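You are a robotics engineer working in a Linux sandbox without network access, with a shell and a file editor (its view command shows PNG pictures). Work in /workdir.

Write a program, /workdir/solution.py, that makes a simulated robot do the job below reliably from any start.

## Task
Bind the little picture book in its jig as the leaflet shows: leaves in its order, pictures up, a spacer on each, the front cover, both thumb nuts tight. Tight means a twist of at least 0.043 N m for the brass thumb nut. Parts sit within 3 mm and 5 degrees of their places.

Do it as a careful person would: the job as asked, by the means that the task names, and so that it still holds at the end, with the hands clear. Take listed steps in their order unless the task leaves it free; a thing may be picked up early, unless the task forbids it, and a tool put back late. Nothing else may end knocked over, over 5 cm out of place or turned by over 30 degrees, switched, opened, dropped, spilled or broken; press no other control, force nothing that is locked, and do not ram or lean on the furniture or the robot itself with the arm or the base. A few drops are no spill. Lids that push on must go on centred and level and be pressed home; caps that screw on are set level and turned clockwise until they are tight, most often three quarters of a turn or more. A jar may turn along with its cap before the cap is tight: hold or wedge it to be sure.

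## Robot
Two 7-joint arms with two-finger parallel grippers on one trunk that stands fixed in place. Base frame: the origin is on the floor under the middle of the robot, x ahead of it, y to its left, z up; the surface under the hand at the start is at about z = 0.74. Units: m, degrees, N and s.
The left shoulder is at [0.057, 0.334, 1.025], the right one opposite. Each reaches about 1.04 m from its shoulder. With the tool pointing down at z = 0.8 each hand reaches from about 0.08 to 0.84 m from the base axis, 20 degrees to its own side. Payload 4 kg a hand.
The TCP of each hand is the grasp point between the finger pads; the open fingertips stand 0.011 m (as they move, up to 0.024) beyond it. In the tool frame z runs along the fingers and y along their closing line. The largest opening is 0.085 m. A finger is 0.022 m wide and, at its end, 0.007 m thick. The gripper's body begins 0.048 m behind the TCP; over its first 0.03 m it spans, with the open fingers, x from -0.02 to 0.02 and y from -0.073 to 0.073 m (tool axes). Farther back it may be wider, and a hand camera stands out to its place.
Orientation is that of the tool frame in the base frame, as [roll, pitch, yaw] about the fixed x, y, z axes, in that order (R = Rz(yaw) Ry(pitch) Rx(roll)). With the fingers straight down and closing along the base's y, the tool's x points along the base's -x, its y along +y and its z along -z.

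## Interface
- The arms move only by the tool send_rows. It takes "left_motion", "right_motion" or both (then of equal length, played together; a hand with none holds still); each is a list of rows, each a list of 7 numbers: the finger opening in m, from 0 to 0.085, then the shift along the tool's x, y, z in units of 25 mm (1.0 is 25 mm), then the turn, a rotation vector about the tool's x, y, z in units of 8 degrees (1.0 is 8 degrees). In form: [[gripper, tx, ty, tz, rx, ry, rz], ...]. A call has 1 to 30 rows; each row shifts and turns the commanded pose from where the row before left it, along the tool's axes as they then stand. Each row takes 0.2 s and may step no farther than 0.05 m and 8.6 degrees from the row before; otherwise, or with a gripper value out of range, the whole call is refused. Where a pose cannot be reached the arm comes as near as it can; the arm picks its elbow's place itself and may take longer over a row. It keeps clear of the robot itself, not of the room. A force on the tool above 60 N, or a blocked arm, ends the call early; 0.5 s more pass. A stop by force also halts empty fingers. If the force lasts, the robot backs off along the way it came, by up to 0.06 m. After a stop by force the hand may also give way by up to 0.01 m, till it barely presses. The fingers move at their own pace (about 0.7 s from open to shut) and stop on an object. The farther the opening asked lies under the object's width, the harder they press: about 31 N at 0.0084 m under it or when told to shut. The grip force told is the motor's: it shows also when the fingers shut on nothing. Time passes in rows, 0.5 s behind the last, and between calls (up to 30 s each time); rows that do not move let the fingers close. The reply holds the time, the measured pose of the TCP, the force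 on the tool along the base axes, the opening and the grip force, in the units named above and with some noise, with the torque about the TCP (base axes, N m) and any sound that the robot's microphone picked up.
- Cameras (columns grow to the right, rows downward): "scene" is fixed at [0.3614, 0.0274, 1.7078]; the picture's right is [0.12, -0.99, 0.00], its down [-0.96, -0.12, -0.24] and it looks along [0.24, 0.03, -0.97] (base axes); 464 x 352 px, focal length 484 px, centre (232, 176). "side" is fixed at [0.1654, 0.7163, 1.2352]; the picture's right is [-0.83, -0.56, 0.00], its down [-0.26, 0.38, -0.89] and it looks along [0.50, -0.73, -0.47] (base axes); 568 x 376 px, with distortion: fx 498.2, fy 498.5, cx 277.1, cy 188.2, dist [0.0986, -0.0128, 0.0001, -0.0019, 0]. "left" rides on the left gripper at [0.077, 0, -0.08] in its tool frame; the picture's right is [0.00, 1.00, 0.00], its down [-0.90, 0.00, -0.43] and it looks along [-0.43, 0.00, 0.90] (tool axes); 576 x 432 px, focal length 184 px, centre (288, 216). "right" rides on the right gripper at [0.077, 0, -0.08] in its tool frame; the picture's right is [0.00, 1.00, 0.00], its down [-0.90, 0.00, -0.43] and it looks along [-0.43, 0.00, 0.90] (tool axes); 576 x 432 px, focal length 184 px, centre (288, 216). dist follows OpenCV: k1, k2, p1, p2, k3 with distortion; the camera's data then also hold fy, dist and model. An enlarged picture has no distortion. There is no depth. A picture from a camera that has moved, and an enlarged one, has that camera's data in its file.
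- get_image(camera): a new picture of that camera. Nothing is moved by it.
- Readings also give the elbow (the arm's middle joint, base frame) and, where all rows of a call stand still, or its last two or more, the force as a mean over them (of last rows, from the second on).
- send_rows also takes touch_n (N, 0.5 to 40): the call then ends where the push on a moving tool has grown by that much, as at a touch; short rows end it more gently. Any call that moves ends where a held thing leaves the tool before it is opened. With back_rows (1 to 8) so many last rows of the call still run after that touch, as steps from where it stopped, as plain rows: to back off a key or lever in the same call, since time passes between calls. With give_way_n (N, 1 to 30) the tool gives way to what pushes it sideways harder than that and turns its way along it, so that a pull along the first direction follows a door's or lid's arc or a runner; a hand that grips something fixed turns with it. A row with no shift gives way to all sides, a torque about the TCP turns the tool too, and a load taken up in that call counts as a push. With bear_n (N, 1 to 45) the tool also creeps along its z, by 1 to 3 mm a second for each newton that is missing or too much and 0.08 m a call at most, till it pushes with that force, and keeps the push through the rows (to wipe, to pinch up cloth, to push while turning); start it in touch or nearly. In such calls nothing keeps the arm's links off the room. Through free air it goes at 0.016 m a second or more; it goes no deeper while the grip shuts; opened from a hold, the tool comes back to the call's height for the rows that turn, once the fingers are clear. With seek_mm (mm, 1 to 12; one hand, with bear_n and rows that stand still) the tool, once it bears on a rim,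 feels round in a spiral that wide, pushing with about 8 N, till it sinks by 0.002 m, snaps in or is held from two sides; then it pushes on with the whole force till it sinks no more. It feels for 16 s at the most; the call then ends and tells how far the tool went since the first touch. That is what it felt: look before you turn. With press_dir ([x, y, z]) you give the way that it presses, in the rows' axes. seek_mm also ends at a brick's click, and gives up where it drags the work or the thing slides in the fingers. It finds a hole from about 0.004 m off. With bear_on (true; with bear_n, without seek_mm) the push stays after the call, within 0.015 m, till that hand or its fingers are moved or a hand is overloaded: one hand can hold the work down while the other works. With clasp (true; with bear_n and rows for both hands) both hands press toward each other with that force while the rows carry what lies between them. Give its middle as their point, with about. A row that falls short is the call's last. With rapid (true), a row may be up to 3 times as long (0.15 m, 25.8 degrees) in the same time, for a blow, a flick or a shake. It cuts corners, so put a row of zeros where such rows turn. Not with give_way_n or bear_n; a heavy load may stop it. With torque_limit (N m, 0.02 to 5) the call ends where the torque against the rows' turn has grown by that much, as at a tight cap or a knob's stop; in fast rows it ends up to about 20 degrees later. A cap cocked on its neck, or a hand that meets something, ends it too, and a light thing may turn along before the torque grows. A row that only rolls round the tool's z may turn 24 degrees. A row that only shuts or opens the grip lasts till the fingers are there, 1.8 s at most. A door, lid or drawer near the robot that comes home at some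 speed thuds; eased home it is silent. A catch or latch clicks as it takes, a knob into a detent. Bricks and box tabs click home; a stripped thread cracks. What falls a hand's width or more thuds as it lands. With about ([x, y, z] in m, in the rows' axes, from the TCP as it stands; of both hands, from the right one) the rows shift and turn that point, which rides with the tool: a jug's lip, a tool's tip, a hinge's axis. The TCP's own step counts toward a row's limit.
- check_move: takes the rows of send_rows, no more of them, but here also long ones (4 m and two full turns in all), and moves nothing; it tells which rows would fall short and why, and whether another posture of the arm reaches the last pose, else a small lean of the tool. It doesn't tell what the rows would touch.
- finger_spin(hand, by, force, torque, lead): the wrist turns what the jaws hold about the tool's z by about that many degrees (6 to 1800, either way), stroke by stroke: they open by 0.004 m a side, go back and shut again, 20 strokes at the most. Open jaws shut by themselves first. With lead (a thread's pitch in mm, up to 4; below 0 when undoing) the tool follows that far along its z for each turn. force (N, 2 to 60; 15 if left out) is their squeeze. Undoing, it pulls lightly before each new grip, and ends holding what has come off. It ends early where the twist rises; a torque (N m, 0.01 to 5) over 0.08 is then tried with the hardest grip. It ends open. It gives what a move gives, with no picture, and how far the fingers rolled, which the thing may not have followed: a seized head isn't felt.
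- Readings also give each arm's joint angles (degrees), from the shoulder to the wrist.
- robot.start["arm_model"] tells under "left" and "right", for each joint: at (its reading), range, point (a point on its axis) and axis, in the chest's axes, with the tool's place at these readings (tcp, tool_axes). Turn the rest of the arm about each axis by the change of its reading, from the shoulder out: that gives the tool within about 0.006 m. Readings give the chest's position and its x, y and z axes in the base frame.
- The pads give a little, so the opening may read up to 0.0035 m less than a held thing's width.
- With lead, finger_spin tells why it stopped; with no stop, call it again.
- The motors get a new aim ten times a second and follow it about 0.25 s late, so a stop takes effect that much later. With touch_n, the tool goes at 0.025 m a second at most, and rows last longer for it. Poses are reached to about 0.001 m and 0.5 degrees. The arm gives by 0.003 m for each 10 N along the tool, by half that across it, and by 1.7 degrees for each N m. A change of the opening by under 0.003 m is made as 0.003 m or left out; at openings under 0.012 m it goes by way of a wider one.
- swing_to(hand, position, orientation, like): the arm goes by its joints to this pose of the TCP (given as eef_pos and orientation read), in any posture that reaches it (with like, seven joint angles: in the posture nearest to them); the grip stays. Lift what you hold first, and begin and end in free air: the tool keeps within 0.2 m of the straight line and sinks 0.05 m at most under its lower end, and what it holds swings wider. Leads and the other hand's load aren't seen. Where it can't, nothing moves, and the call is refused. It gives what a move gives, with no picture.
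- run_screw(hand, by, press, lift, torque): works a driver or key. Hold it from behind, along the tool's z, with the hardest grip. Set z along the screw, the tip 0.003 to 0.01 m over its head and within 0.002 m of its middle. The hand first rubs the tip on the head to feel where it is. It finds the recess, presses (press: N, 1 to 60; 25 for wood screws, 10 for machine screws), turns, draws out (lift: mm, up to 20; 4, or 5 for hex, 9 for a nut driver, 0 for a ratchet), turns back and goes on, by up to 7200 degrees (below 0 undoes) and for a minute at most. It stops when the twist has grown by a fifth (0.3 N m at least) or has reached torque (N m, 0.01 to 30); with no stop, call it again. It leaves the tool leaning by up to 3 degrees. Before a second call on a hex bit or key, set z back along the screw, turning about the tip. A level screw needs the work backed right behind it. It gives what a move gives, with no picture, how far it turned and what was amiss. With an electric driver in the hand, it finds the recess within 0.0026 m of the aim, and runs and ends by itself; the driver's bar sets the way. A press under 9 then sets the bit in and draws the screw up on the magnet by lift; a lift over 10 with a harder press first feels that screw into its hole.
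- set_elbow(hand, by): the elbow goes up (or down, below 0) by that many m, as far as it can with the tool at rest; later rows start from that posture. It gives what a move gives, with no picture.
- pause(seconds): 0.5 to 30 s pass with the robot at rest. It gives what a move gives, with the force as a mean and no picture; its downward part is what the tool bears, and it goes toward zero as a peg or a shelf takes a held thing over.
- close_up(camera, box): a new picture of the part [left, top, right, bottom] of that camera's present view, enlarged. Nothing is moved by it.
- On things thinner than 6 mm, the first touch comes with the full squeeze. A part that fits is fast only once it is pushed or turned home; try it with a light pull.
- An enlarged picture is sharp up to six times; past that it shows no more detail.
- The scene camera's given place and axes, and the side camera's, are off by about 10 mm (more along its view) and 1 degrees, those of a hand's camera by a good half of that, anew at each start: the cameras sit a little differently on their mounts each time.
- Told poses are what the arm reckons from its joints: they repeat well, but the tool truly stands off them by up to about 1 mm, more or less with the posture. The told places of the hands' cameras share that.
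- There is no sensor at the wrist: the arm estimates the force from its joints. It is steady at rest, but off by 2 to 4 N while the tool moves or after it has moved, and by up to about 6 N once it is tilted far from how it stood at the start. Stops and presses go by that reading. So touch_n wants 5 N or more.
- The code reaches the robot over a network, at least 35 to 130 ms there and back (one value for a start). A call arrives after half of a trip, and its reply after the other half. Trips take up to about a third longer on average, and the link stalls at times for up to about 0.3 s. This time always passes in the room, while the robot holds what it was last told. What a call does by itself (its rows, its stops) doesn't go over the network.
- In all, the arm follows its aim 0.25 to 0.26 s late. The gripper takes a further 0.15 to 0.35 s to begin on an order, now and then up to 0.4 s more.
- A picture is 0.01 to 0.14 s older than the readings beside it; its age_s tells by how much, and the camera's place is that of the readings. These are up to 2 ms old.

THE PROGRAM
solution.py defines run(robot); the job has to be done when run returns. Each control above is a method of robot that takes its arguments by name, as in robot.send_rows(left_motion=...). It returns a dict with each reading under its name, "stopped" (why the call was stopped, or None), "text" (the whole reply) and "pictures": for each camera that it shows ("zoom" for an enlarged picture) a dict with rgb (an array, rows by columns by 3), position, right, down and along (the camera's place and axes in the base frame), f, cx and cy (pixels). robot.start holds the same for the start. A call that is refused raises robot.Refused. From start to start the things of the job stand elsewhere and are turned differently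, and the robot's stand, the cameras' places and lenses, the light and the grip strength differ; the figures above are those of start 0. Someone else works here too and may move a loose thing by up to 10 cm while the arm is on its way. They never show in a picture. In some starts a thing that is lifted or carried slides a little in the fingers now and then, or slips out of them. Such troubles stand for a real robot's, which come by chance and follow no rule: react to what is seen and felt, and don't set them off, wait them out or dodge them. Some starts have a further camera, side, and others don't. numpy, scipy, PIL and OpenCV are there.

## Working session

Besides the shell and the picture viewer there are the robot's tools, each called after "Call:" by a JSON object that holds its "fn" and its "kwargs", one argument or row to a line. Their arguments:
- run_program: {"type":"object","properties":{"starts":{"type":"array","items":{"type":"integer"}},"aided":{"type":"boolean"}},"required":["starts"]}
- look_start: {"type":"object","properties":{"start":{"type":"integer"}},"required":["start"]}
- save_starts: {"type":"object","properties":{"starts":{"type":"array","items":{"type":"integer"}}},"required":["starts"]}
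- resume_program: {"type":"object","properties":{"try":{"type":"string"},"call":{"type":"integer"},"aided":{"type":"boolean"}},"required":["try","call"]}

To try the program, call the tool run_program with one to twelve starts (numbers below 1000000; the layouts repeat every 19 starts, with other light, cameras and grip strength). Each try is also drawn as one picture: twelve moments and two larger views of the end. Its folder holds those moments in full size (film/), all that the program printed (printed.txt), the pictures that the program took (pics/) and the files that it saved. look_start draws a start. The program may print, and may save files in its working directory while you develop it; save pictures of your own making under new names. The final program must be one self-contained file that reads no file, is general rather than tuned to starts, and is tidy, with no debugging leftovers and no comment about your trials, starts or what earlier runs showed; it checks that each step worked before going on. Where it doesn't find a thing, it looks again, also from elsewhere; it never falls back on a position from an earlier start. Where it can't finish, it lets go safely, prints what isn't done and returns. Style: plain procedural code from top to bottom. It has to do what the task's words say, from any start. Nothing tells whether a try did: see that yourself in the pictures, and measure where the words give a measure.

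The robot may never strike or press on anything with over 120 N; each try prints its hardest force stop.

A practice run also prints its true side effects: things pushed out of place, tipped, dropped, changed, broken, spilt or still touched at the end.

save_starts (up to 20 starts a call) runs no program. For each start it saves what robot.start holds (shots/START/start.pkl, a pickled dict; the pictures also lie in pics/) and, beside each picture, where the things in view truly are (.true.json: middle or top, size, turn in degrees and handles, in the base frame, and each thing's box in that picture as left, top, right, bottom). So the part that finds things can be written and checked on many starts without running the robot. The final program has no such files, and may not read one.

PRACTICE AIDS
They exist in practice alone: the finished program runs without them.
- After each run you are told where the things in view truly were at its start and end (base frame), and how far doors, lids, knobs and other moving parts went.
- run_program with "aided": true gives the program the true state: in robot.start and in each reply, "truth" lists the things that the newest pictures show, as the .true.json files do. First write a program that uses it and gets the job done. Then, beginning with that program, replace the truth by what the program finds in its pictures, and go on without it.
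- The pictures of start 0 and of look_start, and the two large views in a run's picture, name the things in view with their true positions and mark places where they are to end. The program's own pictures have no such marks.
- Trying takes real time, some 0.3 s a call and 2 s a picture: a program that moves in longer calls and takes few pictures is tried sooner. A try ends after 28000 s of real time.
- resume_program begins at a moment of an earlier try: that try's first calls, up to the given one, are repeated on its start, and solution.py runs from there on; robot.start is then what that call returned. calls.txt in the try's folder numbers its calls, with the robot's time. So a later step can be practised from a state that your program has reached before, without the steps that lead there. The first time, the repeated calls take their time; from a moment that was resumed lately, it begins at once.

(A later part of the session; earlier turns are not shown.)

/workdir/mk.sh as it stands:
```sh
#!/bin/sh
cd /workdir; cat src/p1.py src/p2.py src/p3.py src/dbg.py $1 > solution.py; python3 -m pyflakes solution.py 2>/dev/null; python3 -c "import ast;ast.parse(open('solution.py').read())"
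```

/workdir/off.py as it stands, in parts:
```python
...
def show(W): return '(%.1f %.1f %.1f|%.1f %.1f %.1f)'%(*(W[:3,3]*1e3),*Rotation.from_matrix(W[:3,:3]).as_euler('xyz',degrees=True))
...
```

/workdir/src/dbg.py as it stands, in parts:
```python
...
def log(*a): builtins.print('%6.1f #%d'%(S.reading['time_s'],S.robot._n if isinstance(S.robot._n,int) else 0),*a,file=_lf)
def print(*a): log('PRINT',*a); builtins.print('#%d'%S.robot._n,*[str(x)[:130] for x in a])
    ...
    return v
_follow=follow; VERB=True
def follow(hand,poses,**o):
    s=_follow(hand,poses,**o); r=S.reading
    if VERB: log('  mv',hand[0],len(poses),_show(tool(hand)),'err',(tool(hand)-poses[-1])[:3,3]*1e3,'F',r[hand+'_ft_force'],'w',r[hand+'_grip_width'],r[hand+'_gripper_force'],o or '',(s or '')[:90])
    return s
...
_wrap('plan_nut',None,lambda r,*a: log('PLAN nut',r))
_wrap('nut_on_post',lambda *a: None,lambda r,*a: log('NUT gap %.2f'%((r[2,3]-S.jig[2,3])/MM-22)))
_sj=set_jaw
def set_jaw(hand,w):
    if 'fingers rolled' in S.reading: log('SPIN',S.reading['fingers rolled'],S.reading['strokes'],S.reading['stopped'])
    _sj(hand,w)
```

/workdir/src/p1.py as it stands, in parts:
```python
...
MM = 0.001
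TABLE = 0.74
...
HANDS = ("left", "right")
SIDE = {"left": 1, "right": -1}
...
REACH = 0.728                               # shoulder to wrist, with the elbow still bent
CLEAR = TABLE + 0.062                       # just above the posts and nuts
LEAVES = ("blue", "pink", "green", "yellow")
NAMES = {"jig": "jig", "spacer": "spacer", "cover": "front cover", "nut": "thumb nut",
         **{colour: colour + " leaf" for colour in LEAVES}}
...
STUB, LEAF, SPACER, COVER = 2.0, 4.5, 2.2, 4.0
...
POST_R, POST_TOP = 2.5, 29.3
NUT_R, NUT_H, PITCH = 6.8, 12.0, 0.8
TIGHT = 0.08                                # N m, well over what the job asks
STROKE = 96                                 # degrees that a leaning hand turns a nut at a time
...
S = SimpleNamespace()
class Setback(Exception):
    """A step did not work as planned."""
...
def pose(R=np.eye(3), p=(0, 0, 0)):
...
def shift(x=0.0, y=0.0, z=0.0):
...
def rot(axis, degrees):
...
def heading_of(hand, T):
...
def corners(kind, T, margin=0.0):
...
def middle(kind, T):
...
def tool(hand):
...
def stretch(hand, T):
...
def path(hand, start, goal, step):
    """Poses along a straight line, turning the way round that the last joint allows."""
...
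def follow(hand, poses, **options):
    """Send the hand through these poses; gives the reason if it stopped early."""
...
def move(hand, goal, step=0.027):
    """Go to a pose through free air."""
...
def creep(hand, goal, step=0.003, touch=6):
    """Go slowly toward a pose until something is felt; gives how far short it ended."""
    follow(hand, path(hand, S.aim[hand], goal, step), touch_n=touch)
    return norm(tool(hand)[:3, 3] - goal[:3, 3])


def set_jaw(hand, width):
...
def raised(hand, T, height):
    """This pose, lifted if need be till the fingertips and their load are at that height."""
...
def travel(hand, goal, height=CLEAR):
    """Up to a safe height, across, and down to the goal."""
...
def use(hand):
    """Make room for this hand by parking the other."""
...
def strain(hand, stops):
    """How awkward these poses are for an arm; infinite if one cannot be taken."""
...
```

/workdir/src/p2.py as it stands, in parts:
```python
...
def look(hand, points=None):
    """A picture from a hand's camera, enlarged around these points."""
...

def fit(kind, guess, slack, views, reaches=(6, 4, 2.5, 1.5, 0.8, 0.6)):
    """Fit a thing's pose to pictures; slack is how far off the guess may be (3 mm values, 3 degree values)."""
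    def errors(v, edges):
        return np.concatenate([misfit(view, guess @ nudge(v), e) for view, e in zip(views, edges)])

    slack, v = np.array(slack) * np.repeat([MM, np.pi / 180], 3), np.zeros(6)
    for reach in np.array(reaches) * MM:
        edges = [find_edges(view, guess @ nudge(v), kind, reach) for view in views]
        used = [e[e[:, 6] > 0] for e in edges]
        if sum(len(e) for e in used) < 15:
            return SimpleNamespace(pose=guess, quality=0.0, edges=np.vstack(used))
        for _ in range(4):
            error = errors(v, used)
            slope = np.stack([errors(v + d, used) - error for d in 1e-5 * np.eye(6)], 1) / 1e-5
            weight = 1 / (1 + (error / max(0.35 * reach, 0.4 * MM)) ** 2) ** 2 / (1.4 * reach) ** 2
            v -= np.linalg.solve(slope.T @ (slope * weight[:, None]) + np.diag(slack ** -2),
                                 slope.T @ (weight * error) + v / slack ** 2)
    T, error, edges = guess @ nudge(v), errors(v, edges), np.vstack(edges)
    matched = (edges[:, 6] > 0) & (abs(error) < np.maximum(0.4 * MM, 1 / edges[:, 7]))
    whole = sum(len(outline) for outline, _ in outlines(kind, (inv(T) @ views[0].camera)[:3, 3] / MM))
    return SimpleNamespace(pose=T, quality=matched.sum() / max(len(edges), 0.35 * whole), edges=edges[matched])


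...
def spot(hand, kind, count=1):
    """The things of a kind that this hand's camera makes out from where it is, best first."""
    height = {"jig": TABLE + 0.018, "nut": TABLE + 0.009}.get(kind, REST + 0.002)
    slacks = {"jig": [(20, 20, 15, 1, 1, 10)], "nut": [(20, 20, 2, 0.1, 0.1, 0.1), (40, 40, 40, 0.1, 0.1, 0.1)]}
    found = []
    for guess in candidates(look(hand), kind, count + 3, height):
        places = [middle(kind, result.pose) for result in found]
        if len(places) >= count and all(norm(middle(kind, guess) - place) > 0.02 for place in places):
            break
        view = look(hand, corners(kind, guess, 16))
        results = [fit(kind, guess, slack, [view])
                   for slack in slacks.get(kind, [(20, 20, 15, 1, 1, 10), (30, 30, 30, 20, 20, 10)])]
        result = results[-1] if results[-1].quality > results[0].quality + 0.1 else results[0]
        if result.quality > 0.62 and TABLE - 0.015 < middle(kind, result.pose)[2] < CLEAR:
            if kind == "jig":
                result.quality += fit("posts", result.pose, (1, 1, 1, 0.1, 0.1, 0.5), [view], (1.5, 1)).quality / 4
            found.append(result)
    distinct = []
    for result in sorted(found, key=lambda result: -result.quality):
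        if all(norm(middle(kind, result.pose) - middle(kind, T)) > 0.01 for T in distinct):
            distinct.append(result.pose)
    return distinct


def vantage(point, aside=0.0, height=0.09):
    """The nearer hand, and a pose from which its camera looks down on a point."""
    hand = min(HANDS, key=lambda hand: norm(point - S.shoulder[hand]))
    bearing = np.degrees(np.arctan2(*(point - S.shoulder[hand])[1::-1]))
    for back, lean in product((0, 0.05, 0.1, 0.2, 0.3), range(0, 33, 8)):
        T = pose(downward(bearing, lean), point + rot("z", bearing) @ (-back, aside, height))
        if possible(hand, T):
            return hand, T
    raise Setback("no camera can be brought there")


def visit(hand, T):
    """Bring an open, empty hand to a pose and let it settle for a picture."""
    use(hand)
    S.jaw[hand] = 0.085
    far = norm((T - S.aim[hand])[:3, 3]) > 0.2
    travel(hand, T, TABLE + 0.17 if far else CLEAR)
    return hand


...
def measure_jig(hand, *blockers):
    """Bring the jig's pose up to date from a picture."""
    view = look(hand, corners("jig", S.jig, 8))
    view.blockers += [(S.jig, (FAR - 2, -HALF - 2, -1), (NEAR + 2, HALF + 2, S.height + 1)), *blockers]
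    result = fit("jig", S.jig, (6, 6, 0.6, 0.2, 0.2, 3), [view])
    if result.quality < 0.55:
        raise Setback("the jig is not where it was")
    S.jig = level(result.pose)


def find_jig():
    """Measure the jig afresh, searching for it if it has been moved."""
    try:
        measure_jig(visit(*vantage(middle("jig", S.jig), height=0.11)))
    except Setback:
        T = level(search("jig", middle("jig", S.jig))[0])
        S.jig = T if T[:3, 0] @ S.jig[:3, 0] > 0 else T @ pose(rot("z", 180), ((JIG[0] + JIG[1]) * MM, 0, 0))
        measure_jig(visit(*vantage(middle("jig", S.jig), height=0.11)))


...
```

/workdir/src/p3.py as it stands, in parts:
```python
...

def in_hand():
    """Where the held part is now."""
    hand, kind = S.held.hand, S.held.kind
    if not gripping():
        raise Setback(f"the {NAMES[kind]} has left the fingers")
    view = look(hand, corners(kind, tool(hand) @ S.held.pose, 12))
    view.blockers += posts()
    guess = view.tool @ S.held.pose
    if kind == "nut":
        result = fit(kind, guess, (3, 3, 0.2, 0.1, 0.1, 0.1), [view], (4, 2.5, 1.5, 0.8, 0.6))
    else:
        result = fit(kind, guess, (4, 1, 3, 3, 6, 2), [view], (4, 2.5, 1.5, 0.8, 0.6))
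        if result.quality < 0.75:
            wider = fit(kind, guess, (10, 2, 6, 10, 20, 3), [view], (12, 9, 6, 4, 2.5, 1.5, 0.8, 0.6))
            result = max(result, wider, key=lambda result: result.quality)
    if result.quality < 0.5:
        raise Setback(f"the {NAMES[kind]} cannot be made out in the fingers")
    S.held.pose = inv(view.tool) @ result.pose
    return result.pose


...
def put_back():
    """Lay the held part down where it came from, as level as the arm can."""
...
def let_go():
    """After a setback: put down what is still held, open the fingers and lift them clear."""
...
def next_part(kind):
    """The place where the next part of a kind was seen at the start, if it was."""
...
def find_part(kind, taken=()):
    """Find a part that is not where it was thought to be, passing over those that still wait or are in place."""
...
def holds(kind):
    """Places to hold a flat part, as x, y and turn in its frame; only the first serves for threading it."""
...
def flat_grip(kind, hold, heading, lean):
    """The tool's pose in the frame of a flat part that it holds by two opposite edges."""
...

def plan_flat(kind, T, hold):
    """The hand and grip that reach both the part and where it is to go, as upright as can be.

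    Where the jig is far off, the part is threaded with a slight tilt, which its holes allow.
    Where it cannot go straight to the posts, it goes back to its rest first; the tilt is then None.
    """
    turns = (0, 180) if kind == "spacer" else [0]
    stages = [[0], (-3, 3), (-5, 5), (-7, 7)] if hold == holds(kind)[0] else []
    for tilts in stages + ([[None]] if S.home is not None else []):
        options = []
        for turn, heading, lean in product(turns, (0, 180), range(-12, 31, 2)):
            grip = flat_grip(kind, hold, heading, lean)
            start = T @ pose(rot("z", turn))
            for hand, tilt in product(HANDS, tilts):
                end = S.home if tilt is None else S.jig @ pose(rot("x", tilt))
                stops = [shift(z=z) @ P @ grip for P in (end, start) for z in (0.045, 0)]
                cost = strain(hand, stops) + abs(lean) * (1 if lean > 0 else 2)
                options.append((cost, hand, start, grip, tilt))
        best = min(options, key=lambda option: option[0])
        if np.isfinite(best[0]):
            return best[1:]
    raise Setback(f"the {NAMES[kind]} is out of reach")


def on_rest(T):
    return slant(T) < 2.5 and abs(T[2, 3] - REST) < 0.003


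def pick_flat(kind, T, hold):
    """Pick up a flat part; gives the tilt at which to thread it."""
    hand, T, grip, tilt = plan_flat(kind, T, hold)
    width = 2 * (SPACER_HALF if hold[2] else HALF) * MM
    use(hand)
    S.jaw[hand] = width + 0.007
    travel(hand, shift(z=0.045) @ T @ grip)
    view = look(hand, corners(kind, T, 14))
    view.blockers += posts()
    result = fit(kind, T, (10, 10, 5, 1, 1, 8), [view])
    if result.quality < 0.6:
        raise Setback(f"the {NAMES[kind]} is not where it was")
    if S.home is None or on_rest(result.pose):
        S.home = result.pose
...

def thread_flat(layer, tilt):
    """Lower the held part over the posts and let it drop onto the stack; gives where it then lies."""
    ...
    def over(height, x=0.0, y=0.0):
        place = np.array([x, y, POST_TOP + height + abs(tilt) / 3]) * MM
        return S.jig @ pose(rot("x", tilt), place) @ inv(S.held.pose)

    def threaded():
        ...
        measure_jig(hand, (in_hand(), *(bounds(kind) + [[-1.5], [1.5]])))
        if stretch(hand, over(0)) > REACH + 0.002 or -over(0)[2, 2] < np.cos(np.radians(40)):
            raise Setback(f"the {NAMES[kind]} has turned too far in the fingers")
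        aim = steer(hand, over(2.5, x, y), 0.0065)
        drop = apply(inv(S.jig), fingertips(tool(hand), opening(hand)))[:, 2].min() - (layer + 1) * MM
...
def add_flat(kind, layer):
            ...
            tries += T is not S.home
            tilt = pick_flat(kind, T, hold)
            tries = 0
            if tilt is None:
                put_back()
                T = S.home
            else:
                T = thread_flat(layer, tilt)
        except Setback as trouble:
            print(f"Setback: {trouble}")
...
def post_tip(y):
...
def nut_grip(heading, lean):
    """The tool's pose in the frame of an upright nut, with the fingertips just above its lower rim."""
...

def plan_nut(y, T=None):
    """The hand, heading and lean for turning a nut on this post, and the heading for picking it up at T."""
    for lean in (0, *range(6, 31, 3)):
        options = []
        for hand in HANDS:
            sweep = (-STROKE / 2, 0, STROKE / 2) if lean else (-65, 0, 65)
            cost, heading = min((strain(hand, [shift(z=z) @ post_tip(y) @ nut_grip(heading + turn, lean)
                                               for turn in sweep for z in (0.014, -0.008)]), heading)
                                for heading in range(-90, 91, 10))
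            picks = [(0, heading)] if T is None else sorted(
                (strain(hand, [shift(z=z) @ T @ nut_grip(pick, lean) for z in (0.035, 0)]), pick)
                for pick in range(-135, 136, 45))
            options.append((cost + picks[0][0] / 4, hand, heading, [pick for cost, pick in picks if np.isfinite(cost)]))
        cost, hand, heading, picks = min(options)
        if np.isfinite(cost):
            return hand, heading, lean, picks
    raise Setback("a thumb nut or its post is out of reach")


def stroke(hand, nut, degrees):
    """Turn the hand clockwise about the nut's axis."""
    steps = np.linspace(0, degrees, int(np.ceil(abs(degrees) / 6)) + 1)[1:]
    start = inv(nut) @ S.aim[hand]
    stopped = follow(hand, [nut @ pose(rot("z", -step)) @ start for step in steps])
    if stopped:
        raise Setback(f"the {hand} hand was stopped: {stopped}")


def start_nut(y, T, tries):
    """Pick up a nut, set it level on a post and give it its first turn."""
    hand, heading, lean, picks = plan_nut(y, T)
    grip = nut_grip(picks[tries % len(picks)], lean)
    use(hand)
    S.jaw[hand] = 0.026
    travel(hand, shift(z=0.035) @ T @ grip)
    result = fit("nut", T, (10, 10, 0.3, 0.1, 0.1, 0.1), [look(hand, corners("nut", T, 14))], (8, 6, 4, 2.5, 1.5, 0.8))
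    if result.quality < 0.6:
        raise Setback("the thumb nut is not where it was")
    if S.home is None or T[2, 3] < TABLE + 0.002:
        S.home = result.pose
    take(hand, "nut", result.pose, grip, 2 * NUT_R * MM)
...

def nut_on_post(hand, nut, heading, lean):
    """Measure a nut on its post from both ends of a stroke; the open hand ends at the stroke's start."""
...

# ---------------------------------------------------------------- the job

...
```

```bash
cd /workdir && cp -r src src_v1 && python3 - <<'E'
import re
def sub(path,a,b,n=1):
    s=open(path).read(); assert s.count(a)>=1,(path,a); open(path,'w').write(s.replace(a,b,n))
p1,p2,p3='src/p1.py','src/p2.py','src/p3.py'
sub(p1,'''    follow(hand, path(hand, S.aim[hand], goal, step), touch_n=touch)
    return norm(tool(hand)[:3, 3] - goal[:3, 3])
''','''    stopped = follow(hand, path(hand, S.aim[hand], goal, step), touch_n=touch)
    short = norm(tool(hand)[:3, 3] - goal[:3, 3])
    if short > 0.002 and not stopped:       # the touch came so late that the arm still presses toward the goal
        S.aim[hand] = goal
        follow(hand, [tool(hand)])
    return short
''')
sub(p2,'''        if result.quality > 0.62 and TABLE - 0.015''','''        if result.quality > (0.75 if kind == "nut" else 0.62) and TABLE - 0.015''')
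sub(p2,'''def vantage(point, aside=0.0, height=0.09):''','''def vantage(point, aside=0.0, height=0.11):''')
sub(p2,'''    travel(hand, T, TABLE + 0.17 if far else CLEAR)
    return hand''','''    travel(hand, T, TABLE + 0.17 if far else CLEAR)
    follow(hand, [S.aim[hand]])
    return hand''')
sub(p2,'''middle("jig", S.jig), height=0.11)''','''middle("jig", S.jig))''',2)
sub(p2,'''    return SimpleNamespace(pose=T, quality=matched.sum() / max(len(edges), 0.35 * whole), edges=edges[matched])''',
'''    return SimpleNamespace(pose=T, quality=matched.sum() / max(len(edges), least * whole), edges=edges[matched])''')
sub(p2,'''def fit(kind, guess, slack, views, reaches=(6, 4, 2.5, 1.5, 0.8, 0.6)):
    """Fit a thing's pose to pictures; slack is how far off the guess may be (3 mm values, 3 degree values)."""''',
'''def fit(kind, guess, slack, views, reaches=(6, 4, 2.5, 1.5, 0.8, 0.6), least=0.35):
    """Fit a thing's pose to pictures.

    slack is how far off the guess may be (three values in mm, three in degrees), reaches are the
    ever narrower bands searched for edges, and least is the share of the outline that has to show.
    """''')
sub(p2,'''(6, 6, 0.6, 0.2, 0.2, 3), [view])''','''(6, 6, 0.6, 0.2, 0.2, 3), [view], least=0.15)''')

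# flats: the tilt is chosen with the part in hand
s=open(p3).read()
a=s.index('def plan_flat'); b=s.index('def on_rest')
s=s[:a]+'''def plan_flat(kind, T, hold):
    """The hand and grip that reach both the part and the posts, as upright as can be.

    Where the jig is far off, the part is threaded with a slight tilt, which its holes allow.
    Where it cannot go straight to the posts, it is to go back to its rest first.
    """
    turns = (0, 180) if kind == "spacer" else [0]
    stages = [[S.jig @ pose(rot("x", way * tilt)) for way in (-1, 1)] for tilt in (0, 3, 5, 7)]
    stages = (stages if hold == holds(kind)[0] else []) + ([] if S.home is None else [[S.home]])
    for ends in stages:
        options = []
        for turn, heading, lean in product(turns, (0, 180), range(-12, 31, 2)):
            grip = flat_grip(kind, hold, heading, lean)
            start = T @ pose(rot("z", turn))
            for hand, end in product(HANDS, ends):
                stops = [shift(z=z) @ P @ grip for P in (end, start) for z in (0.045, 0)]
                options.append((strain(hand, stops) + abs(lean) * (1 if lean > 0 else 2), hand, start, grip))
        cost, hand, start, grip = min(options, key=lambda option: option[0])
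        if np.isfinite(cost):
            return hand, start, grip, ends[0] is not S.home
    raise Setback(f"the {NAMES[kind]} is out of reach")


'''+s[b:]
s=s.replace('''    """Pick up a flat part; gives the tilt at which to thread it."""
    hand, T, grip, tilt = plan_flat(kind, T, hold)''','''    """Pick up a flat part; tells whether it can go straight to the posts in this grip."""
    hand, T, grip, direct = plan_flat(kind, T, hold)''').replace('''    in_hand()
    return tilt
''','''    in_hand()
    return direct
''')
s=s.replace('''def thread_flat(layer, tilt):''','''def thread_flat(layer):''')
s=s.replace('''        place = np.array([x, y, POST_TOP + height + abs(tilt) / 3]) * MM
        return S.jig @ pose(rot("x", tilt), place) @ inv(S.held.pose)
''','''        for tilt in sorted(range(-9, 10), key=abs):
            level_part = S.jig @ pose(rot("x", tilt), np.array([x, y, POST_TOP + abs(tilt) / 3]) * MM)
            goal = level_part @ inv(S.held.pose)
            if stretch(hand, goal) < REACH and -goal[2, 2] > np.cos(np.radians(40)):
                return shift(z=height * MM) @ goal
        raise Setback(f"the {NAMES[kind]} has turned too far in the fingers")
''').replace('level_part','part')
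s=s.replace('''        if stretch(hand, over(0)) > REACH + 0.002 or -over(0)[2, 2] < np.cos(np.radians(40)):
            raise Setback(f"the {NAMES[kind]} has turned too far in the fingers")
''','')
s=s.replace('''            tilt = pick_flat(kind, T, hold)
            tries = 0
            if tilt is None:
                put_back()
                T = S.home
            else:
                T = thread_flat(layer, tilt)
''','''            direct = pick_flat(kind, T, hold)
            tries = 0
            if direct:
                T = thread_flat(layer)
            else:
                put_back()
                T = S.home
''')

# nuts
a=s.index('def plan_nut'); b=s.index('def start_nut')
s=s[:a]+'''def plan_nut(y, T=None):
    """The hand, heading and lean for turning a nut on this post, and the headings for picking it up at T."""
    for leans in ([0], range(6, 28, 3)):
        options = []
        for lean, hand in product(leans, HANDS):
            sweep = (-STROKE / 2, 0, STROKE / 2) if lean else (-65, 0, 65)
            cost, heading = min((strain(hand, [shift(z=z) @ post_tip(y) @ nut_grip(heading + turn, lean)
                                               for turn in sweep for z in (0.014, -0.008)]), heading)
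                                for heading in range(-90, 91, 10))
            picks = [(0, heading)] if T is None else sorted(
                (strain(hand, [shift(z=z) @ T @ nut_grip(pick, lean) for z in (0.035, 0)]), pick)
                for pick in range(-135, 136, 45))
            reachable = [pick for effort, pick in picks if np.isfinite(effort)]
            options.append((cost + picks[0][0] / 4 + lean, hand, heading, lean, reachable))
        if np.isfinite(min(options)[0]):
            return min(options)[1:]
    raise Setback("a thumb nut or its post is out of reach")


def stroke(hand, nut, degrees):
    """Turn the hand clockwise about the nut's axis."""
    steps = np.linspace(0, degrees, int(np.ceil(abs(degrees) / 6)) + 1)[1:]
    start = inv(nut) @ S.aim[hand]
    stopped = follow(hand, [nut @ pose(rot("z", -step)) @ start for step in steps])
    if stopped and "left the tool" not in stopped:
        raise Setback(f"the {hand} hand was stopped: {stopped}")


def spin(hand, degrees):
    """Let the wrist turn the nut, then wind back; gives how far it got if the nut held it back."""
    before = S.reading[hand + "_joint angles"][6]
    S.reading = reply = S.robot.finger_spin(hand=hand, by=degrees, force=20, torque=TIGHT, lead=PITCH)
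    S.aim[hand] = tool(hand)
    set_jaw(hand, 0.024)
    back = SIDE[hand] * (before - S.reading[hand + "_joint angles"][6])
    follow(hand, [S.aim[hand] @ pose(rot("z", step)) for step in np.linspace(0, back, int(abs(back) / 8) + 2)[1:]])
    return reply["fingers rolled"] if "twist" in (reply["stopped"] or "") else None


'''+s[b:]
a=s.index('def nut_on_post'); b=s.index('# ---------------------------------------------------------------- the job')
s=s[:a]+'''def nut_on_post(hand, nut, heading):
    """Measure a nut on its post from both ends of a stroke, with the hand open; None if it is not there."""
    views = []
    for turn in (-STROKE / 2, STROKE / 2):
        stroke(hand, nut, heading_of(hand, S.aim[hand]) - heading - turn)
        views.append(look(hand, corners("nut", nut, 10)))
    result = fit("nut", nut, (2, 2, 3, 0.1, 0.1, 0.1), views, (4, 2.5, 1.5, 0.8, 0.6))
    return pose(p=result.pose[:3, 3]) if result.quality > 0.45 else None


def rejoin_nut(y):
    """Put the open fingers around the nut on this post, if there is one."""
    hand, heading, lean, _ = plan_nut(y)
    nut = shift(z=-0.004) @ post_tip(y)
    use(hand)
    S.jaw[hand] = 0.026
    travel(hand, shift(z=0.022) @ nut @ nut_grip(heading - STROKE / 2, lean))
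    nut = nut_on_post(hand, nut, heading)
    if nut is None:
        return None
    creep(hand, nut @ nut_grip(heading + STROKE / 2, lean))
    return hand, heading, lean, nut


def tighten(hand, heading, lean, nut):
    """Run a started nut down onto the cover, till the wrist twice in a row feels that it is tight."""
    seat = S.jig[2, 3] + (len(LEAVES) * LEAF + COVER) * MM
    for _ in range(20):
        nut = nut_on_post(hand, nut, heading)
        if nut is None:
            raise Setback("the thumb nut is not on its post")
        gap = (nut[2, 3] - seat) / MM
        nut[2, 3] = max(nut[2, 3] - 0.0005, seat)
        for count in range(int(np.clip(3 * (gap - 2), 2, 5)) if lean else 0):
            stroke(hand, nut, -STROKE * (count > 0))
            move(hand, nut @ nut_grip(heading + STROKE / 2, lean))
            set_jaw(hand, 0.01)
            stroke(hand, nut, STROKE)
            set_jaw(hand, 0.024)
            nut[2, 3] = max(nut[2, 3] - PITCH * MM * STROKE / 360, seat)
        if lean and gap > 3:
            continue
        stroke(hand, nut, heading_of(hand, S.aim[hand]) - heading)
        move(hand, nut @ nut_grip(heading, lean))
        if spin(hand, 12 if lean else 720) is None:
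            continue
        nut = nut_on_post(hand, nut, heading)
        if nut is None or nut[2, 3] > seat + 0.0026:
            raise Setback("the thumb nut jams above the cover")
        nut[2, 3] = seat
        stroke(hand, nut, STROKE / 2)
        move(hand, nut @ nut_grip(heading, lean))
        rolled = spin(hand, 12 if lean else 90)
        if rolled is not None and rolled < 45:
            return
    raise Setback("the thumb nut does not get tight")


def add_nut(y, taken):
    """Screw a nut tight on one post, whatever befalls it on the way."""
    T = next_part("nut")
    if T is not None:
        T[2, 3] = TABLE
    for tries in range(8):
        try:
            started = None
            if T is None:
                find_jig()
                started = rejoin_nut(y)
                T = None if started else pose(p=find_part("nut", [post_tip(other) for other in taken])[:3, 3])
            hand, heading, lean, nut = started or start_nut(y, T, tries)
            S.last_seen = nut[:3, 3]
            tighten(hand, heading, lean, nut)
            move(hand, raised(hand, S.aim[hand], CLEAR + 0.01), 0.01)
            return
        except Setback as trouble:
            print(f"Setback: {trouble}")
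            let_go()
            T = None
    raise Setback("a thumb nut could not be screwed on")


'''+s[b:]
open(p3,'w').write(s)
d='src/dbg.py'
sub(d,'''lambda r,*a: log('NUT gap %.2f'%((r[2,3]-S.jig[2,3])/MM-22)))''','''lambda r,*a: log('NUT gap',None if r is None else '%.2f'%((r[2,3]-S.jig[2,3])/MM-22)))''')
sub(d,'''    s=_follow(hand,poses,**o); r=S.reading
''','''    s=_follow(hand,poses,**o); r=S.reading; _sound()
''')
sub(d,'''_follow=follow; VERB=True''','''def _sound():
    for k,v in S.reading.items():
        if ('sound' in k or 'hear' in k or 'micro' in k) and v: log('SOUND',k,v); builtins.print('#%d SOUND'%S.robot._n,v)
_follow=follow; VERB=True''')
sub(d,'''S.reading['strokes'],S.reading['stopped'])''','''S.reading['strokes'],S.reading['stopped']); _sound()''')
E
python3 plan_test.py x | cut -c1-420; ./mk.sh
```

```text
0 [  57.  334. 1025.] bl:l 2/-90 l0 x-24 t1 st675 | co:l -3/-90 l2 x-23 t1 st670 | gr:l 2/-90 l0 x-24 t1 st675 | [('left', -50, 0), ('left', -50, 0)] | [('left', -50, 0), ('left', -50, 0)] | pi:r 177/90 l8 x-26 t1 st709 | sp:l -76/-90 l0 x-0 t1 st666 | sp:l -76/-90 l0 x-0 t1 st666 | sp:l -76/-90 l0 x-0 t1 st666 | sp:l -76/-90 l0 x-0 t1 st666 | ye:l 2/-90 l0 x-24 t1 st675
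1 [  56.  334. 1025.] bl:l 8/-90 l0 x-24 t1 st610 | co:l 7/-90 l0 x-24 t1 st610 | gr:l 8/-90 l0 x-24 t1 st610 | [('left', -50, 0), ('left', -50, 0)] | [('left', -50, 0), ('left', -50, 0)] | pi:l 7/-90 l0 x-24 t1 st610 | sp:l -83/-90 l0 x-0 t1 st602 | sp:l -83/-90 l0 x-0 t1 st602 | sp:l -83/-90 l0 x-0 t1 st602 | sp:l -83/-90 l0 x-0 t1 st602 | ye:l 8/-90 l0 x-24 t1 st610
2 [  59.  335. 1025.] bl:l 18/-90 l0 x-24 t1 st694 | co:r 184/90 l0 x-24 t1 st708 | gr:l 18/-90 l0 x-24 t1 st694 | [('left', -50, 0), ('left', -50, 0)] | [('right', 30, 9), ('right', 50, 0)] | pi:r 184/90 l0 x-24 t1 st708 | sp:l -90/-90 l0 x-0 t1 st684 | sp:l -90/-90 l0 x-0 t1 st684 | sp:l -90/-90 l0 x-0 t1 st684 | sp:l -90/-90 l0 x-0 t1 st684 | ye:l 18/-90 l0 x-24 t1 st694
3 [  60.  335. 1025.] bl:r 189/90 l0 x-24 t1 st686 | co:r 146/90 l0 x-24 t1 st686 | gr:l 9/-90 l4 x-23 t1 st707 | [('right', 50, 0), ('right', 50, 0)] | [('right', 50, 0), ('right', 50, 0)] | pi:r 146/90 l0 x-24 t1 st686 | sp:r 83/90 l0 x0 t1 st696 | sp:r 83/90 l0 x0 t1 st696 | sp:r 83/90 l0 x0 t1 st696 | sp:r 83/90 l0 x0 t1 st696 | ye:l 9/-90 l4 x-23 t1 st707
4 [  61.  335. 1025.] bl:r 175/90 l0 x-24 t1 st666 | co:r 172/90 l0 x-24 t1 st666 | gr:l -5/-90 l12 x-21 t1 st707 | [('right', 50, 0), ('right', 50, 0)] | [('right', 50, 0), ('right', 50, 0)] | pi:r 172/90 l0 x-24 t1 st666 | sp:r 101/90 l0 x0 t1 st675 | sp:r 101/90 l0 x0 t1 st675 | sp:r 101/90 l0 x0 t1 st675 | sp:r 101/90 l0 x0 t1 st675 | ye:r 175/90 l0 x-24 t1 st666
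5 [  59.  335. 1025.] bl:l -4/-90 l0 x-24 t1 st652 | co:r 177/90 l0 x-24 t1 st665 | gr:l -4/-90 l0 x-24 t1 st652 | [('right', 50, 0), ('right', 50, 0)] | [('right', 50, 0), ('right', 50, 0)] | pi:r 177/90 l0 x-24 t1 st665 | sp:l -69/-90 l0 x-0 t1 st640 | sp:l -69/-90 l0 x-0 t1 st640 | sp:l -69/-90 l0 x-0 t1 st640 | sp:l -69/-90 l0 x-0 t1 st640 | ye:l -4/-90 l0 x-24 t1 st652
6 [  59.  335. 1025.] bl:l -2/-90 l0 x-24 t1 st629 | co:l 3/-90 l0 x-24 t1 st629 | gr:l -2/-90 l0 x-24 t1 st629 | [('left', -50, 0), ('left', -50, 0)] | [('left', -50, 0), ('left', -50, 0)] | pi:r 183/90 l0 x-24 t1 st691 | sp:l -83/-90 l0 x-0 t1 st619 | sp:l -83/-90 l0 x-0 t1 st619 | sp:l -83/-90 l0 x-0 t1 st619 | sp:l -83/-90 l0 x-0 t1 st619 | ye:l -2/-90 l0 x-24 t1 st629
7 [  60.  335. 1025.] bl:l 8/-90 l0 x-24 t1 st677 | co:r 160/90 l0 x-24 t1 st640 | gr:l 8/-90 l0 x-24 t1 st677 | [('right', 50, 0), ('right', 50, 0)] | [('right', 50, 0), ('right', 50, 0)] | pi:r 160/90 l0 x-24 t1 st640 | sp:r 110/90 l0 x0 t1 st652 | sp:r 110/90 l0 x0 t1 st652 | sp:r 110/90 l0 x0 t1 st652 | sp:r 110/90 l0 x0 t1 st652 | ye:l 8/-90 l0 x-24 t1 st677
8 [  59.  335. 1025.] bl:l -11/-90 l0 x-24 t1 st652 | co:r 187/90 l0 x-24 t1 st665 | gr:l -11/-90 l0 x-24 t1 st652 | [('right', 50, 0), ('right', 50, 0)] | [('right', 50, 0), ('right', 50, 0)] | pi:r 187/90 l0 x-24 t1 st665 | sp:l -104/-90 l0 x-0 t1 st640 | sp:l -104/-90 l0 x-0 t1 st640 | sp:l -104/-90 l0 x-0 t1 st640 | sp:l -104/-90 l0 x-0 t1 st640 | ye:l -11/-90 l0 x-24 t1 st652
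9 [  57.  334. 1025.] bl:l 3/-90 l0 x-24 t1 st653 | co:r 180/90 l0 x-24 t1 st666 | gr:l 3/-90 l0 x-24 t1 st653 | [('right', 50, 0), ('right', 50, 0)] | [('left', -50, 0), ('left', -50, 0)] | pi:r 180/90 l0 x-24 t1 st666 | sp:l -89/-90 l0 x-0 t1 st642 | sp:l -89/-90 l0 x-0 t1 st642 | sp:l -89/-90 l0 x-0 t1 st642 | sp:l -89/-90 l0 x-0 t1 st642 | ye:l 3/-90 l0 x-24 t1 st653
10 [  60.  336. 1025.] bl:l 5/-90 l20 x-20 t1 st712 | co:r 178/90 l8 x-26 t1 st711 | gr:l 5/-90 l20 x-20 t1 st712 | [('right', 30, 15), ('right', 50, 0)] | [('right', 30, 15), ('right', 50, 0)] | pi:r 178/90 l8 x-26 t1 st711 | sp:r 87/90 l12 x-3 t1 st711 | sp:r 87/90 l12 x-3 t1 st711 | sp:r 87/90 l12 x-3 t1 st711 | sp:r 87/90 l12 x-3 t1 st711 | ye:l 5/-90 l20 x-20 t1 st712
11 [  57.  334. 1025.] bl:l 1/-90 l0 x-24 t1 st675 | co:l -5/-90 l8 x-22 t1 st657 | gr:l 1/-90 l0 x-24 t1 st675 | [('left', -50, 0), ('left', -50, 0)] | [('left', -50, 0), ('left', -50, 0)] | pi:r 175/90 l8 x-26 t1 st709 | sp:l -88/-90 l0 x-0 t1 st665 | sp:l -88/-90 l0 x-0 t1 st665 | sp:l -88/-90 l0 x-0 t1 st665 | sp:l -88/-90 l0 x-0 t1 st665 | ye:l 1/-90 l0 x-24 t1 st675
12 [  61.  335. 1025.] bl:r 182/90 l0 x-24 t1 st664 | co:r 180/90 l0 x-24 t1 st664 | gr:l 2/-90 l12 x-21 t1 st708 | [('right', 50, 0), ('right', 50, 0)] | [('right', 50, 0), ('right', 50, 0)] | pi:r 180/90 l0 x-24 t1 st664 | sp:r 82/90 l0 x0 t1 st674 | sp:r 82/90 l0 x0 t1 st674 | sp:r 82/90 l0 x0 t1 st674 | sp:r 82/90 l0 x0 t1 st674 | ye:r 2/-90 l6 x-22 t1 st678
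13 [  63.  326. 1025.] bl:l -2/-90 l0 x-24 t1 st621 | co:l -2/-90 l0 x-24 t1 st621 | gr:l -2/-90 l0 x-24 t1 st621 | [('left', -50, 0), ('left', -50, 0)] | [('left', -50, 0), ('left', -50, 0)] | pi:r 178/90 l0 x-24 t1 st691 | sp:l -89/-90 l0 x-0 t1 st611 | sp:l -89/-90 l0 x-0 t1 st611 | sp:l -89/-90 l0 x-0 t1 st611 | sp:l -89/-90 l0 x-0 t1 st611 | ye:l -2/-90 l0 x-24 t1 st621
14 [  60.  335. 1025.] bl:l 0/-90 l0 x-24 t1 st651 | co:r 13/-90 l0 x-24 t1 st665 | gr:l 0/-90 l0 x-24 t1 st651 | [('right', 50, 0), ('right', 50, 0)] | [('right', 50, 0), ('right', 50, 0)] | pi:r 13/-90 l0 x-24 t1 st665 | sp:l -81/-90 l0 x-0 t1 st639 | sp:l -81/-90 l0 x-0 t1 st639 | sp:l -81/-90 l0 x-0 t1 st639 | sp:l -81/-90 l0 x-0 t1 st639 | ye:l 0/-90 l0 x-24 t1 st651
15 [  59.  335. 1025.] bl:l -11/-90 l28 x-20 t1 st744 | co:r 190/90 l8 x-26 t1 st759 | gr:l -11/-90 l28 x-20 t1 st744 | [('right', 20, 27), ('right', 30, 18)] | [('right', 20, 27), ('right', 30, 18)] | pi:r 190/90 l8 x-26 t1 st759 | sp:r 92/90 l28 x-3 t1 st732 | sp:r 92/90 l28 x-3 t1 st732 | sp:r 92/90 l28 x-3 t1 st732 | sp:r 92/90 l28 x-3 t1 st732 | ye:l -11/-90 l28 x-20 t1 st744
16 [  59.  335. 1025.] bl:l 1/-90 l0 x-24 t1 st652 | co:r 173/90 l0 x-24 t1 st664 | gr:l 1/-90 l0 x-24 t1 st652 | [('right', 50, 0), ('right', 50, 0)] | [('right', 50, 0), ('right', 50, 0)] | pi:r 173/90 l0 x-24 t1 st664 | sp:l -73/-90 l0 x-0 t1 st640 | sp:l -73/-90 l0 x-0 t1 st640 | sp:l -73/-90 l0 x-0 t1 st640 | sp:l -73/-90 l0 x-0 t1 st640 | ye:l 1/-90 l0 x-24 t1 st652
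17 [  59.  335. 1025.] bl:l -13/-90 l0 x-24 t1 st651 | co:r 175/90 l0 x-24 t1 st664 | gr:l -13/-90 l0 x-24 t1 st651 | [('right', 50, 0), ('right', 50, 0)] | [('right', 50, 0), ('right', 50, 0)] | pi:r 175/90 l0 x-24 t1 st664 | sp:l -104/-90 l0 x-0 t1 st640 | sp:l -104/-90 l0 x-0 t1 st640 | sp:l -104/-90 l0 x-0 t1 st640 | sp:l -104/-90 l0 x-0 t1 st640 | ye:l -13/-90 l0 x-24 t1 st651
18 [  64.  326. 1025.] bl:l 6/-90 l0 x-24 t1 st620 | co:l 6/-90 l0 x-24 t1 st620 | gr:l 6/-90 l0 x-24 t1 st620 | [('left', -50, 0), ('left', -50, 0)] | [('left', -50, 0), ('left', -50, 0)] | pi:r 186/90 l0 x-24 t1 st691 | sp:l -96/-90 l0 x-0 t1 st610 | sp:l -96/-90 l0 x-0 t1 st610 | sp:l -96/-90 l0 x-0 t1 st610 | sp:l -96/-90 l0 x-0 t1 st610 | ye:l 6/-90 l0 x-24 t1 st620
```

Call:
{"fn": "run_program", "kwargs": {
  "starts": [3,15,10]
}}

```text
start 3: the program ran to its end; ended at 838 s after 451 calls; force stops 0; side effects: none; picture: runs/021_start3/film.png
truly, at the start (base frame, m): blue picture leaf middle [0.641, 0.069, 0.756], turned 9.0 degrees; card spacer middle [0.525, -0.011, 0.755], turned -97.0 degrees; pink picture leaf middle [0.711, -0.302, 0.756], turned -34.0 degrees; card spacer middle [0.52, -0.055, 0.755], turned -97.0 degrees; green picture leaf middle [0.615, 0.227, 0.756], turned 9.0 degrees; card spacer middle [0.515, -0.098, 0.755], turned -97.0 degrees; yellow picture leaf middle [0.628, 0.148, 0.756], turned 9.0 degrees; card spacer middle [0.51, -0.142, 0.755], turned -97.0 degrees; front cover middle [0.756, -0.236, 0.756], turned -34.0 degrees; brass thumb nut middle [0.603, -0.26, 0.746], turned 69.0 degrees; brass thumb nut middle [0.539, -0.206, 0.746], turned 82.0 degrees; blue pen barrel middle [0.518, -0.473, 0.794], turned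 -90.0 degrees; red pen barrel middle [0.56, -0.473, 0.794], turned -90.0 degrees; red pen refill middle [0.518, -0.519, 0.806], turned -90.0 degrees; purple pen barrel middle [0.602, -0.473, 0.794], turned -90.0 degrees; black pen refill middle [0.56, -0.519, 0.806], turned -90.0 degrees
truly, at the end (base frame, m): blue picture leaf middle [0.661, -0.059, 0.764], turned -90.0 degrees; card spacer middle [0.66, -0.012, 0.765], turned -90.0 degrees; pink picture leaf middle [0.66, -0.059, 0.769], turned -90.0 degrees; card spacer middle [0.66, -0.012, 0.769], turned -90.0 degrees; green picture leaf middle [0.66, -0.059, 0.773], turned -89.0 degrees; card spacer middle [0.66, -0.012, 0.774], turned -90.0 degrees; yellow picture leaf middle [0.661, -0.059, 0.777], turned -90.0 degrees; card spacer middle [0.66, -0.012, 0.778], turned -90.0 degrees; front cover middle [0.661, -0.059, 0.782], turned -90.0 degrees; brass thumb nut middle [0.681, -0.012, 0.79], turned 126.0 degrees; brass thumb nut middle [0.641, -0.012, 0.79], turned 136.0 degrees; blue pen barrel middle [0.518, -0.473, 0.794], turned -90.0 degrees; blue tape gun middle [0.479, 0.439, 0.769], turned 10.0 degrees; red pen refill middle [0.518, -0.519, 0.806], turned -90.0 degrees; red pen barrel middle [0.56, -0.473, 0.794], turned -90.0 degrees; black pen refill middle [0.56, -0.519, 0.806], turned -90.0 degrees
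#450 The book is bound and both thumb nuts are tight.

start 15: the program crashed; ended at 374 s after 348 calls; force stops 0; side effects: none; picture: runs/021_start15/film.png
truly, at the start (base frame, m): blue picture leaf middle [0.678, 0.086, 0.756], turned -11.0 degrees; card spacer middle [0.651, -0.002, 0.755], turned -88.0 degrees; pink picture leaf middle [0.754, -0.283, 0.756], turned 10.0 degrees; card spacer middle [0.653, -0.046, 0.755], turned -88.0 degrees; green picture leaf middle [0.71, 0.243, 0.756], turned -11.0 degrees; card spacer middle [0.654, -0.09, 0.755], turned -88.0 degrees; yellow picture leaf middle [0.694, 0.164, 0.756], turned -11.0 degrees; card spacer middle [0.656, -0.134, 0.755], turned -88.0 degrees; front cover middle [0.74, -0.204, 0.756], turned 10.0 degrees; brass thumb nut middle [0.592, -0.13, 0.746], turned -169.0 degrees; brass thumb nut middle [0.638, -0.241, 0.746], turned 115.0 degrees; long leaf rest middle [0.694, 0.164, 0.747], turned -101.0 degrees; blue pen barrel middle [0.618, -0.473, 0.794], turned -90.0 degrees; red pen barrel middle [0.66, -0.473, 0.794], turned -90.0 degrees; blue tape gun middle [0.579, 0.439, 0.769], turned 10.0 degrees; red pen refill middle [0.618, -0.519, 0.806], turned -90.0 degrees
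truly, at the end (base frame, m): blue picture leaf middle [0.759, -0.059, 0.764], turned -90.0 degrees; card spacer middle [0.76, -0.013, 0.778], turned -90.0 degrees; pink picture leaf middle [0.759, -0.06, 0.769], turned -90.0 degrees; card spacer middle [0.76, -0.013, 0.769], turned -90.0 degrees; green picture leaf middle [0.76, -0.059, 0.773], turned -90.0 degrees; card spacer middle [0.76, -0.012, 0.765], turned -90.0 degrees; yellow picture leaf middle [0.759, -0.059, 0.777], turned -90.0 degrees; card spacer middle [0.759, -0.013, 0.774], turned -91.0 degrees; front cover middle [0.759, -0.06, 0.782], turned -90.0 degrees; brass thumb nut middle [0.592, -0.13, 0.746], turned -169.0 degrees; brass thumb nut middle [0.779, -0.013, 0.795], turned 81.0 degrees; back cover middle [0.759, -0.06, 0.775], turned -90.0 degrees; binding jig middle [0.76, -0.06, 0.751], turned -90.0 degrees; binding leaflet middle [0.933, -0.021, 0.873], turned -90.0 degrees; spacer rest middle [0.653, -0.068, 0.747], turned -88.0 degrees; long leaf rest middle [0.694, 0.164, 0.747], turned -101.0 degrees
truly, parts that move: brown carton right bottom flap turns from 90 (shut) to 0 (open) degrees: -0 at the start, -0 to -0 on the way, -0 at the end
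Traceback (most recent call last):
  File "solution.py", line 1239, in run
    add_nut(-HOLE_Y, [])
    ~~~~~~~^^^^^^^^^^^^^
  File "solution.py", line 1308, in g
    r=f(*a,**k)
  File "solution.py", line 1206, in add_nut
    tighten(hand, heading, lean, nut)
    ~~~~~~~^^^^^^^^^^^^^^^^^^^^^^^^^^
  File "solution.py", line 1168, in tighten
    stroke(hand, nut, -STROKE * (count > 0))
    ~~~~~~^^^^^^^^^^^^^^^^^^^^^^^^^^^^^^^^^^
  File "solution.py", line 1073, in stroke
    stopped = follow(hand, [nut @ pose(rot("z", -step)) @ start for step in steps])
  File "solution.py", line 1289, in follow
    if VERB: log('  mv',hand[0],len(poses),_show(tool(hand)),'err',(tool(hand)-poses[-1])[:3,3]*1e3,'F',r[hand+'_ft_force'],'w',r[hand+'_grip_width'],r[hand+'_gripper_force'],o or '',(s or '')[:90])
                                                                               ~~~~~^^^^
IndexError: list index out of range

start 10: the program crashed; ended at 519 s after 479 calls; force stops 0; side effects: none; picture: runs/021_start10/film.png
truly, at the start (base frame, m): blue picture leaf middle [0.7, 0.075, 0.756], turned 5.0 degrees; card spacer middle [0.583, 0.058, 0.755], turned -93.0 degrees; pink picture leaf middle [0.702, -0.286, 0.756], turned -2.0 degrees; card spacer middle [0.58, 0.014, 0.755], turned -93.0 degrees; green picture leaf middle [0.686, 0.235, 0.756], turned 5.0 degrees; card spacer middle [0.578, -0.03, 0.755], turned -93.0 degrees; yellow picture leaf middle [0.693, 0.155, 0.756], turned 5.0 degrees; card spacer middle [0.575, -0.074, 0.755], turned -93.0 degrees; front cover middle [0.705, -0.206, 0.756], turned -2.0 degrees; brass thumb nut middle [0.556, -0.116, 0.746], turned -55.0 degrees; brass thumb nut middle [0.572, -0.169,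 0.746], turned 90.0 degrees; spacer rest middle [0.579, -0.008, 0.747], turned -93.0 degrees; long leaf rest middle [0.693, 0.155, 0.747], turned -85.0 degrees; short leaf rest middle [0.704, -0.246, 0.747], turned -92.0 degrees; blue pen barrel middle [0.568, -0.473, 0.794], turned -90.0 degrees; red pen barrel middle [0.61, -0.473, 0.794], turned -90.0 degrees
truly, at the end (base frame, m): blue picture leaf middle [0.71, -0.06, 0.764], turned -89.0 degrees; card spacer middle [0.709, -0.014, 0.778], turned -90.0 degrees; pink picture leaf middle [0.709, -0.06, 0.769], turned -90.0 degrees; card spacer middle [0.709, -0.013, 0.769], turned -90.0 degrees; green picture leaf middle [0.71, -0.06, 0.773], turned -90.0 degrees; card spacer middle [0.709, -0.013, 0.765], turned -89.0 degrees; yellow picture leaf middle [0.709, -0.06, 0.777], turned -90.0 degrees; card spacer middle [0.71, -0.014, 0.774], turned -90.0 degrees; front cover middle [0.709, -0.06, 0.782], turned -90.0 degrees; brass thumb nut middle [0.556, -0.116, 0.746], turned -55.0 degrees; brass thumb nut middle [0.729, -0.013, 0.795], turned 27.0 degrees; back cover middle [0.71, -0.06, 0.775], turned -90.0 degrees; binding jig middle [0.71, -0.06, 0.751], turned -90.0 degrees; binding leaflet middle [0.879, -0.06, 0.873], turned -90.0 degrees; spacer rest middle [0.579, -0.008, 0.747], turned -93.0 degrees; long leaf rest middle [0.693, 0.155, 0.747], turned -85.0 degrees
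#120 Setback: the left hand was stopped: stopped in row 2 (left hand): the held thing left the tool; the commanded pose is now the meas
#157 Setback: the left hand was stopped: stopped in row 9 (left hand): the held thing left the tool; the commanded pose is now the meas
#356 Setback: the jig is not where it was
Traceback (most recent call last):
  File "solution.py", line 1239, in run
    add_nut(-HOLE_Y, [])
    ~~~~~~~^^^^^^^^^^^^^
  File "solution.py", line 1308, in g
    r=f(*a,**k)
  File "solution.py", line 1206, in add_nut
    tighten(hand, heading, lean, nut)
    ~~~~~~~^^^^^^^^^^^^^^^^^^^^^^^^^^
  File "solution.py", line 1168, in tighten
    stroke(hand, nut, -STROKE * (count > 0))
    ~~~~~~^^^^^^^^^^^^^^^^^^^^^^^^^^^^^^^^^^
  File "solution.py", line 1073, in stroke
    stopped = follow(hand, [nut @ pose(rot("z", -step)) @ start for step in steps])
  File "solution.py", line 1289, in follow
    if VERB: log('  mv',hand[0],len(poses),_show(tool(hand)),'err',(tool(hand)-poses[-1])[:3,3]*1e3,'F',r[hand+'_ft_force'],'w',r[hand+'_grip_width'],r[hand+'_gripper_force'],o or '',(s or '')[:90])
                                                                               ~~~~~^^^^
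IndexError: list index out of range
```

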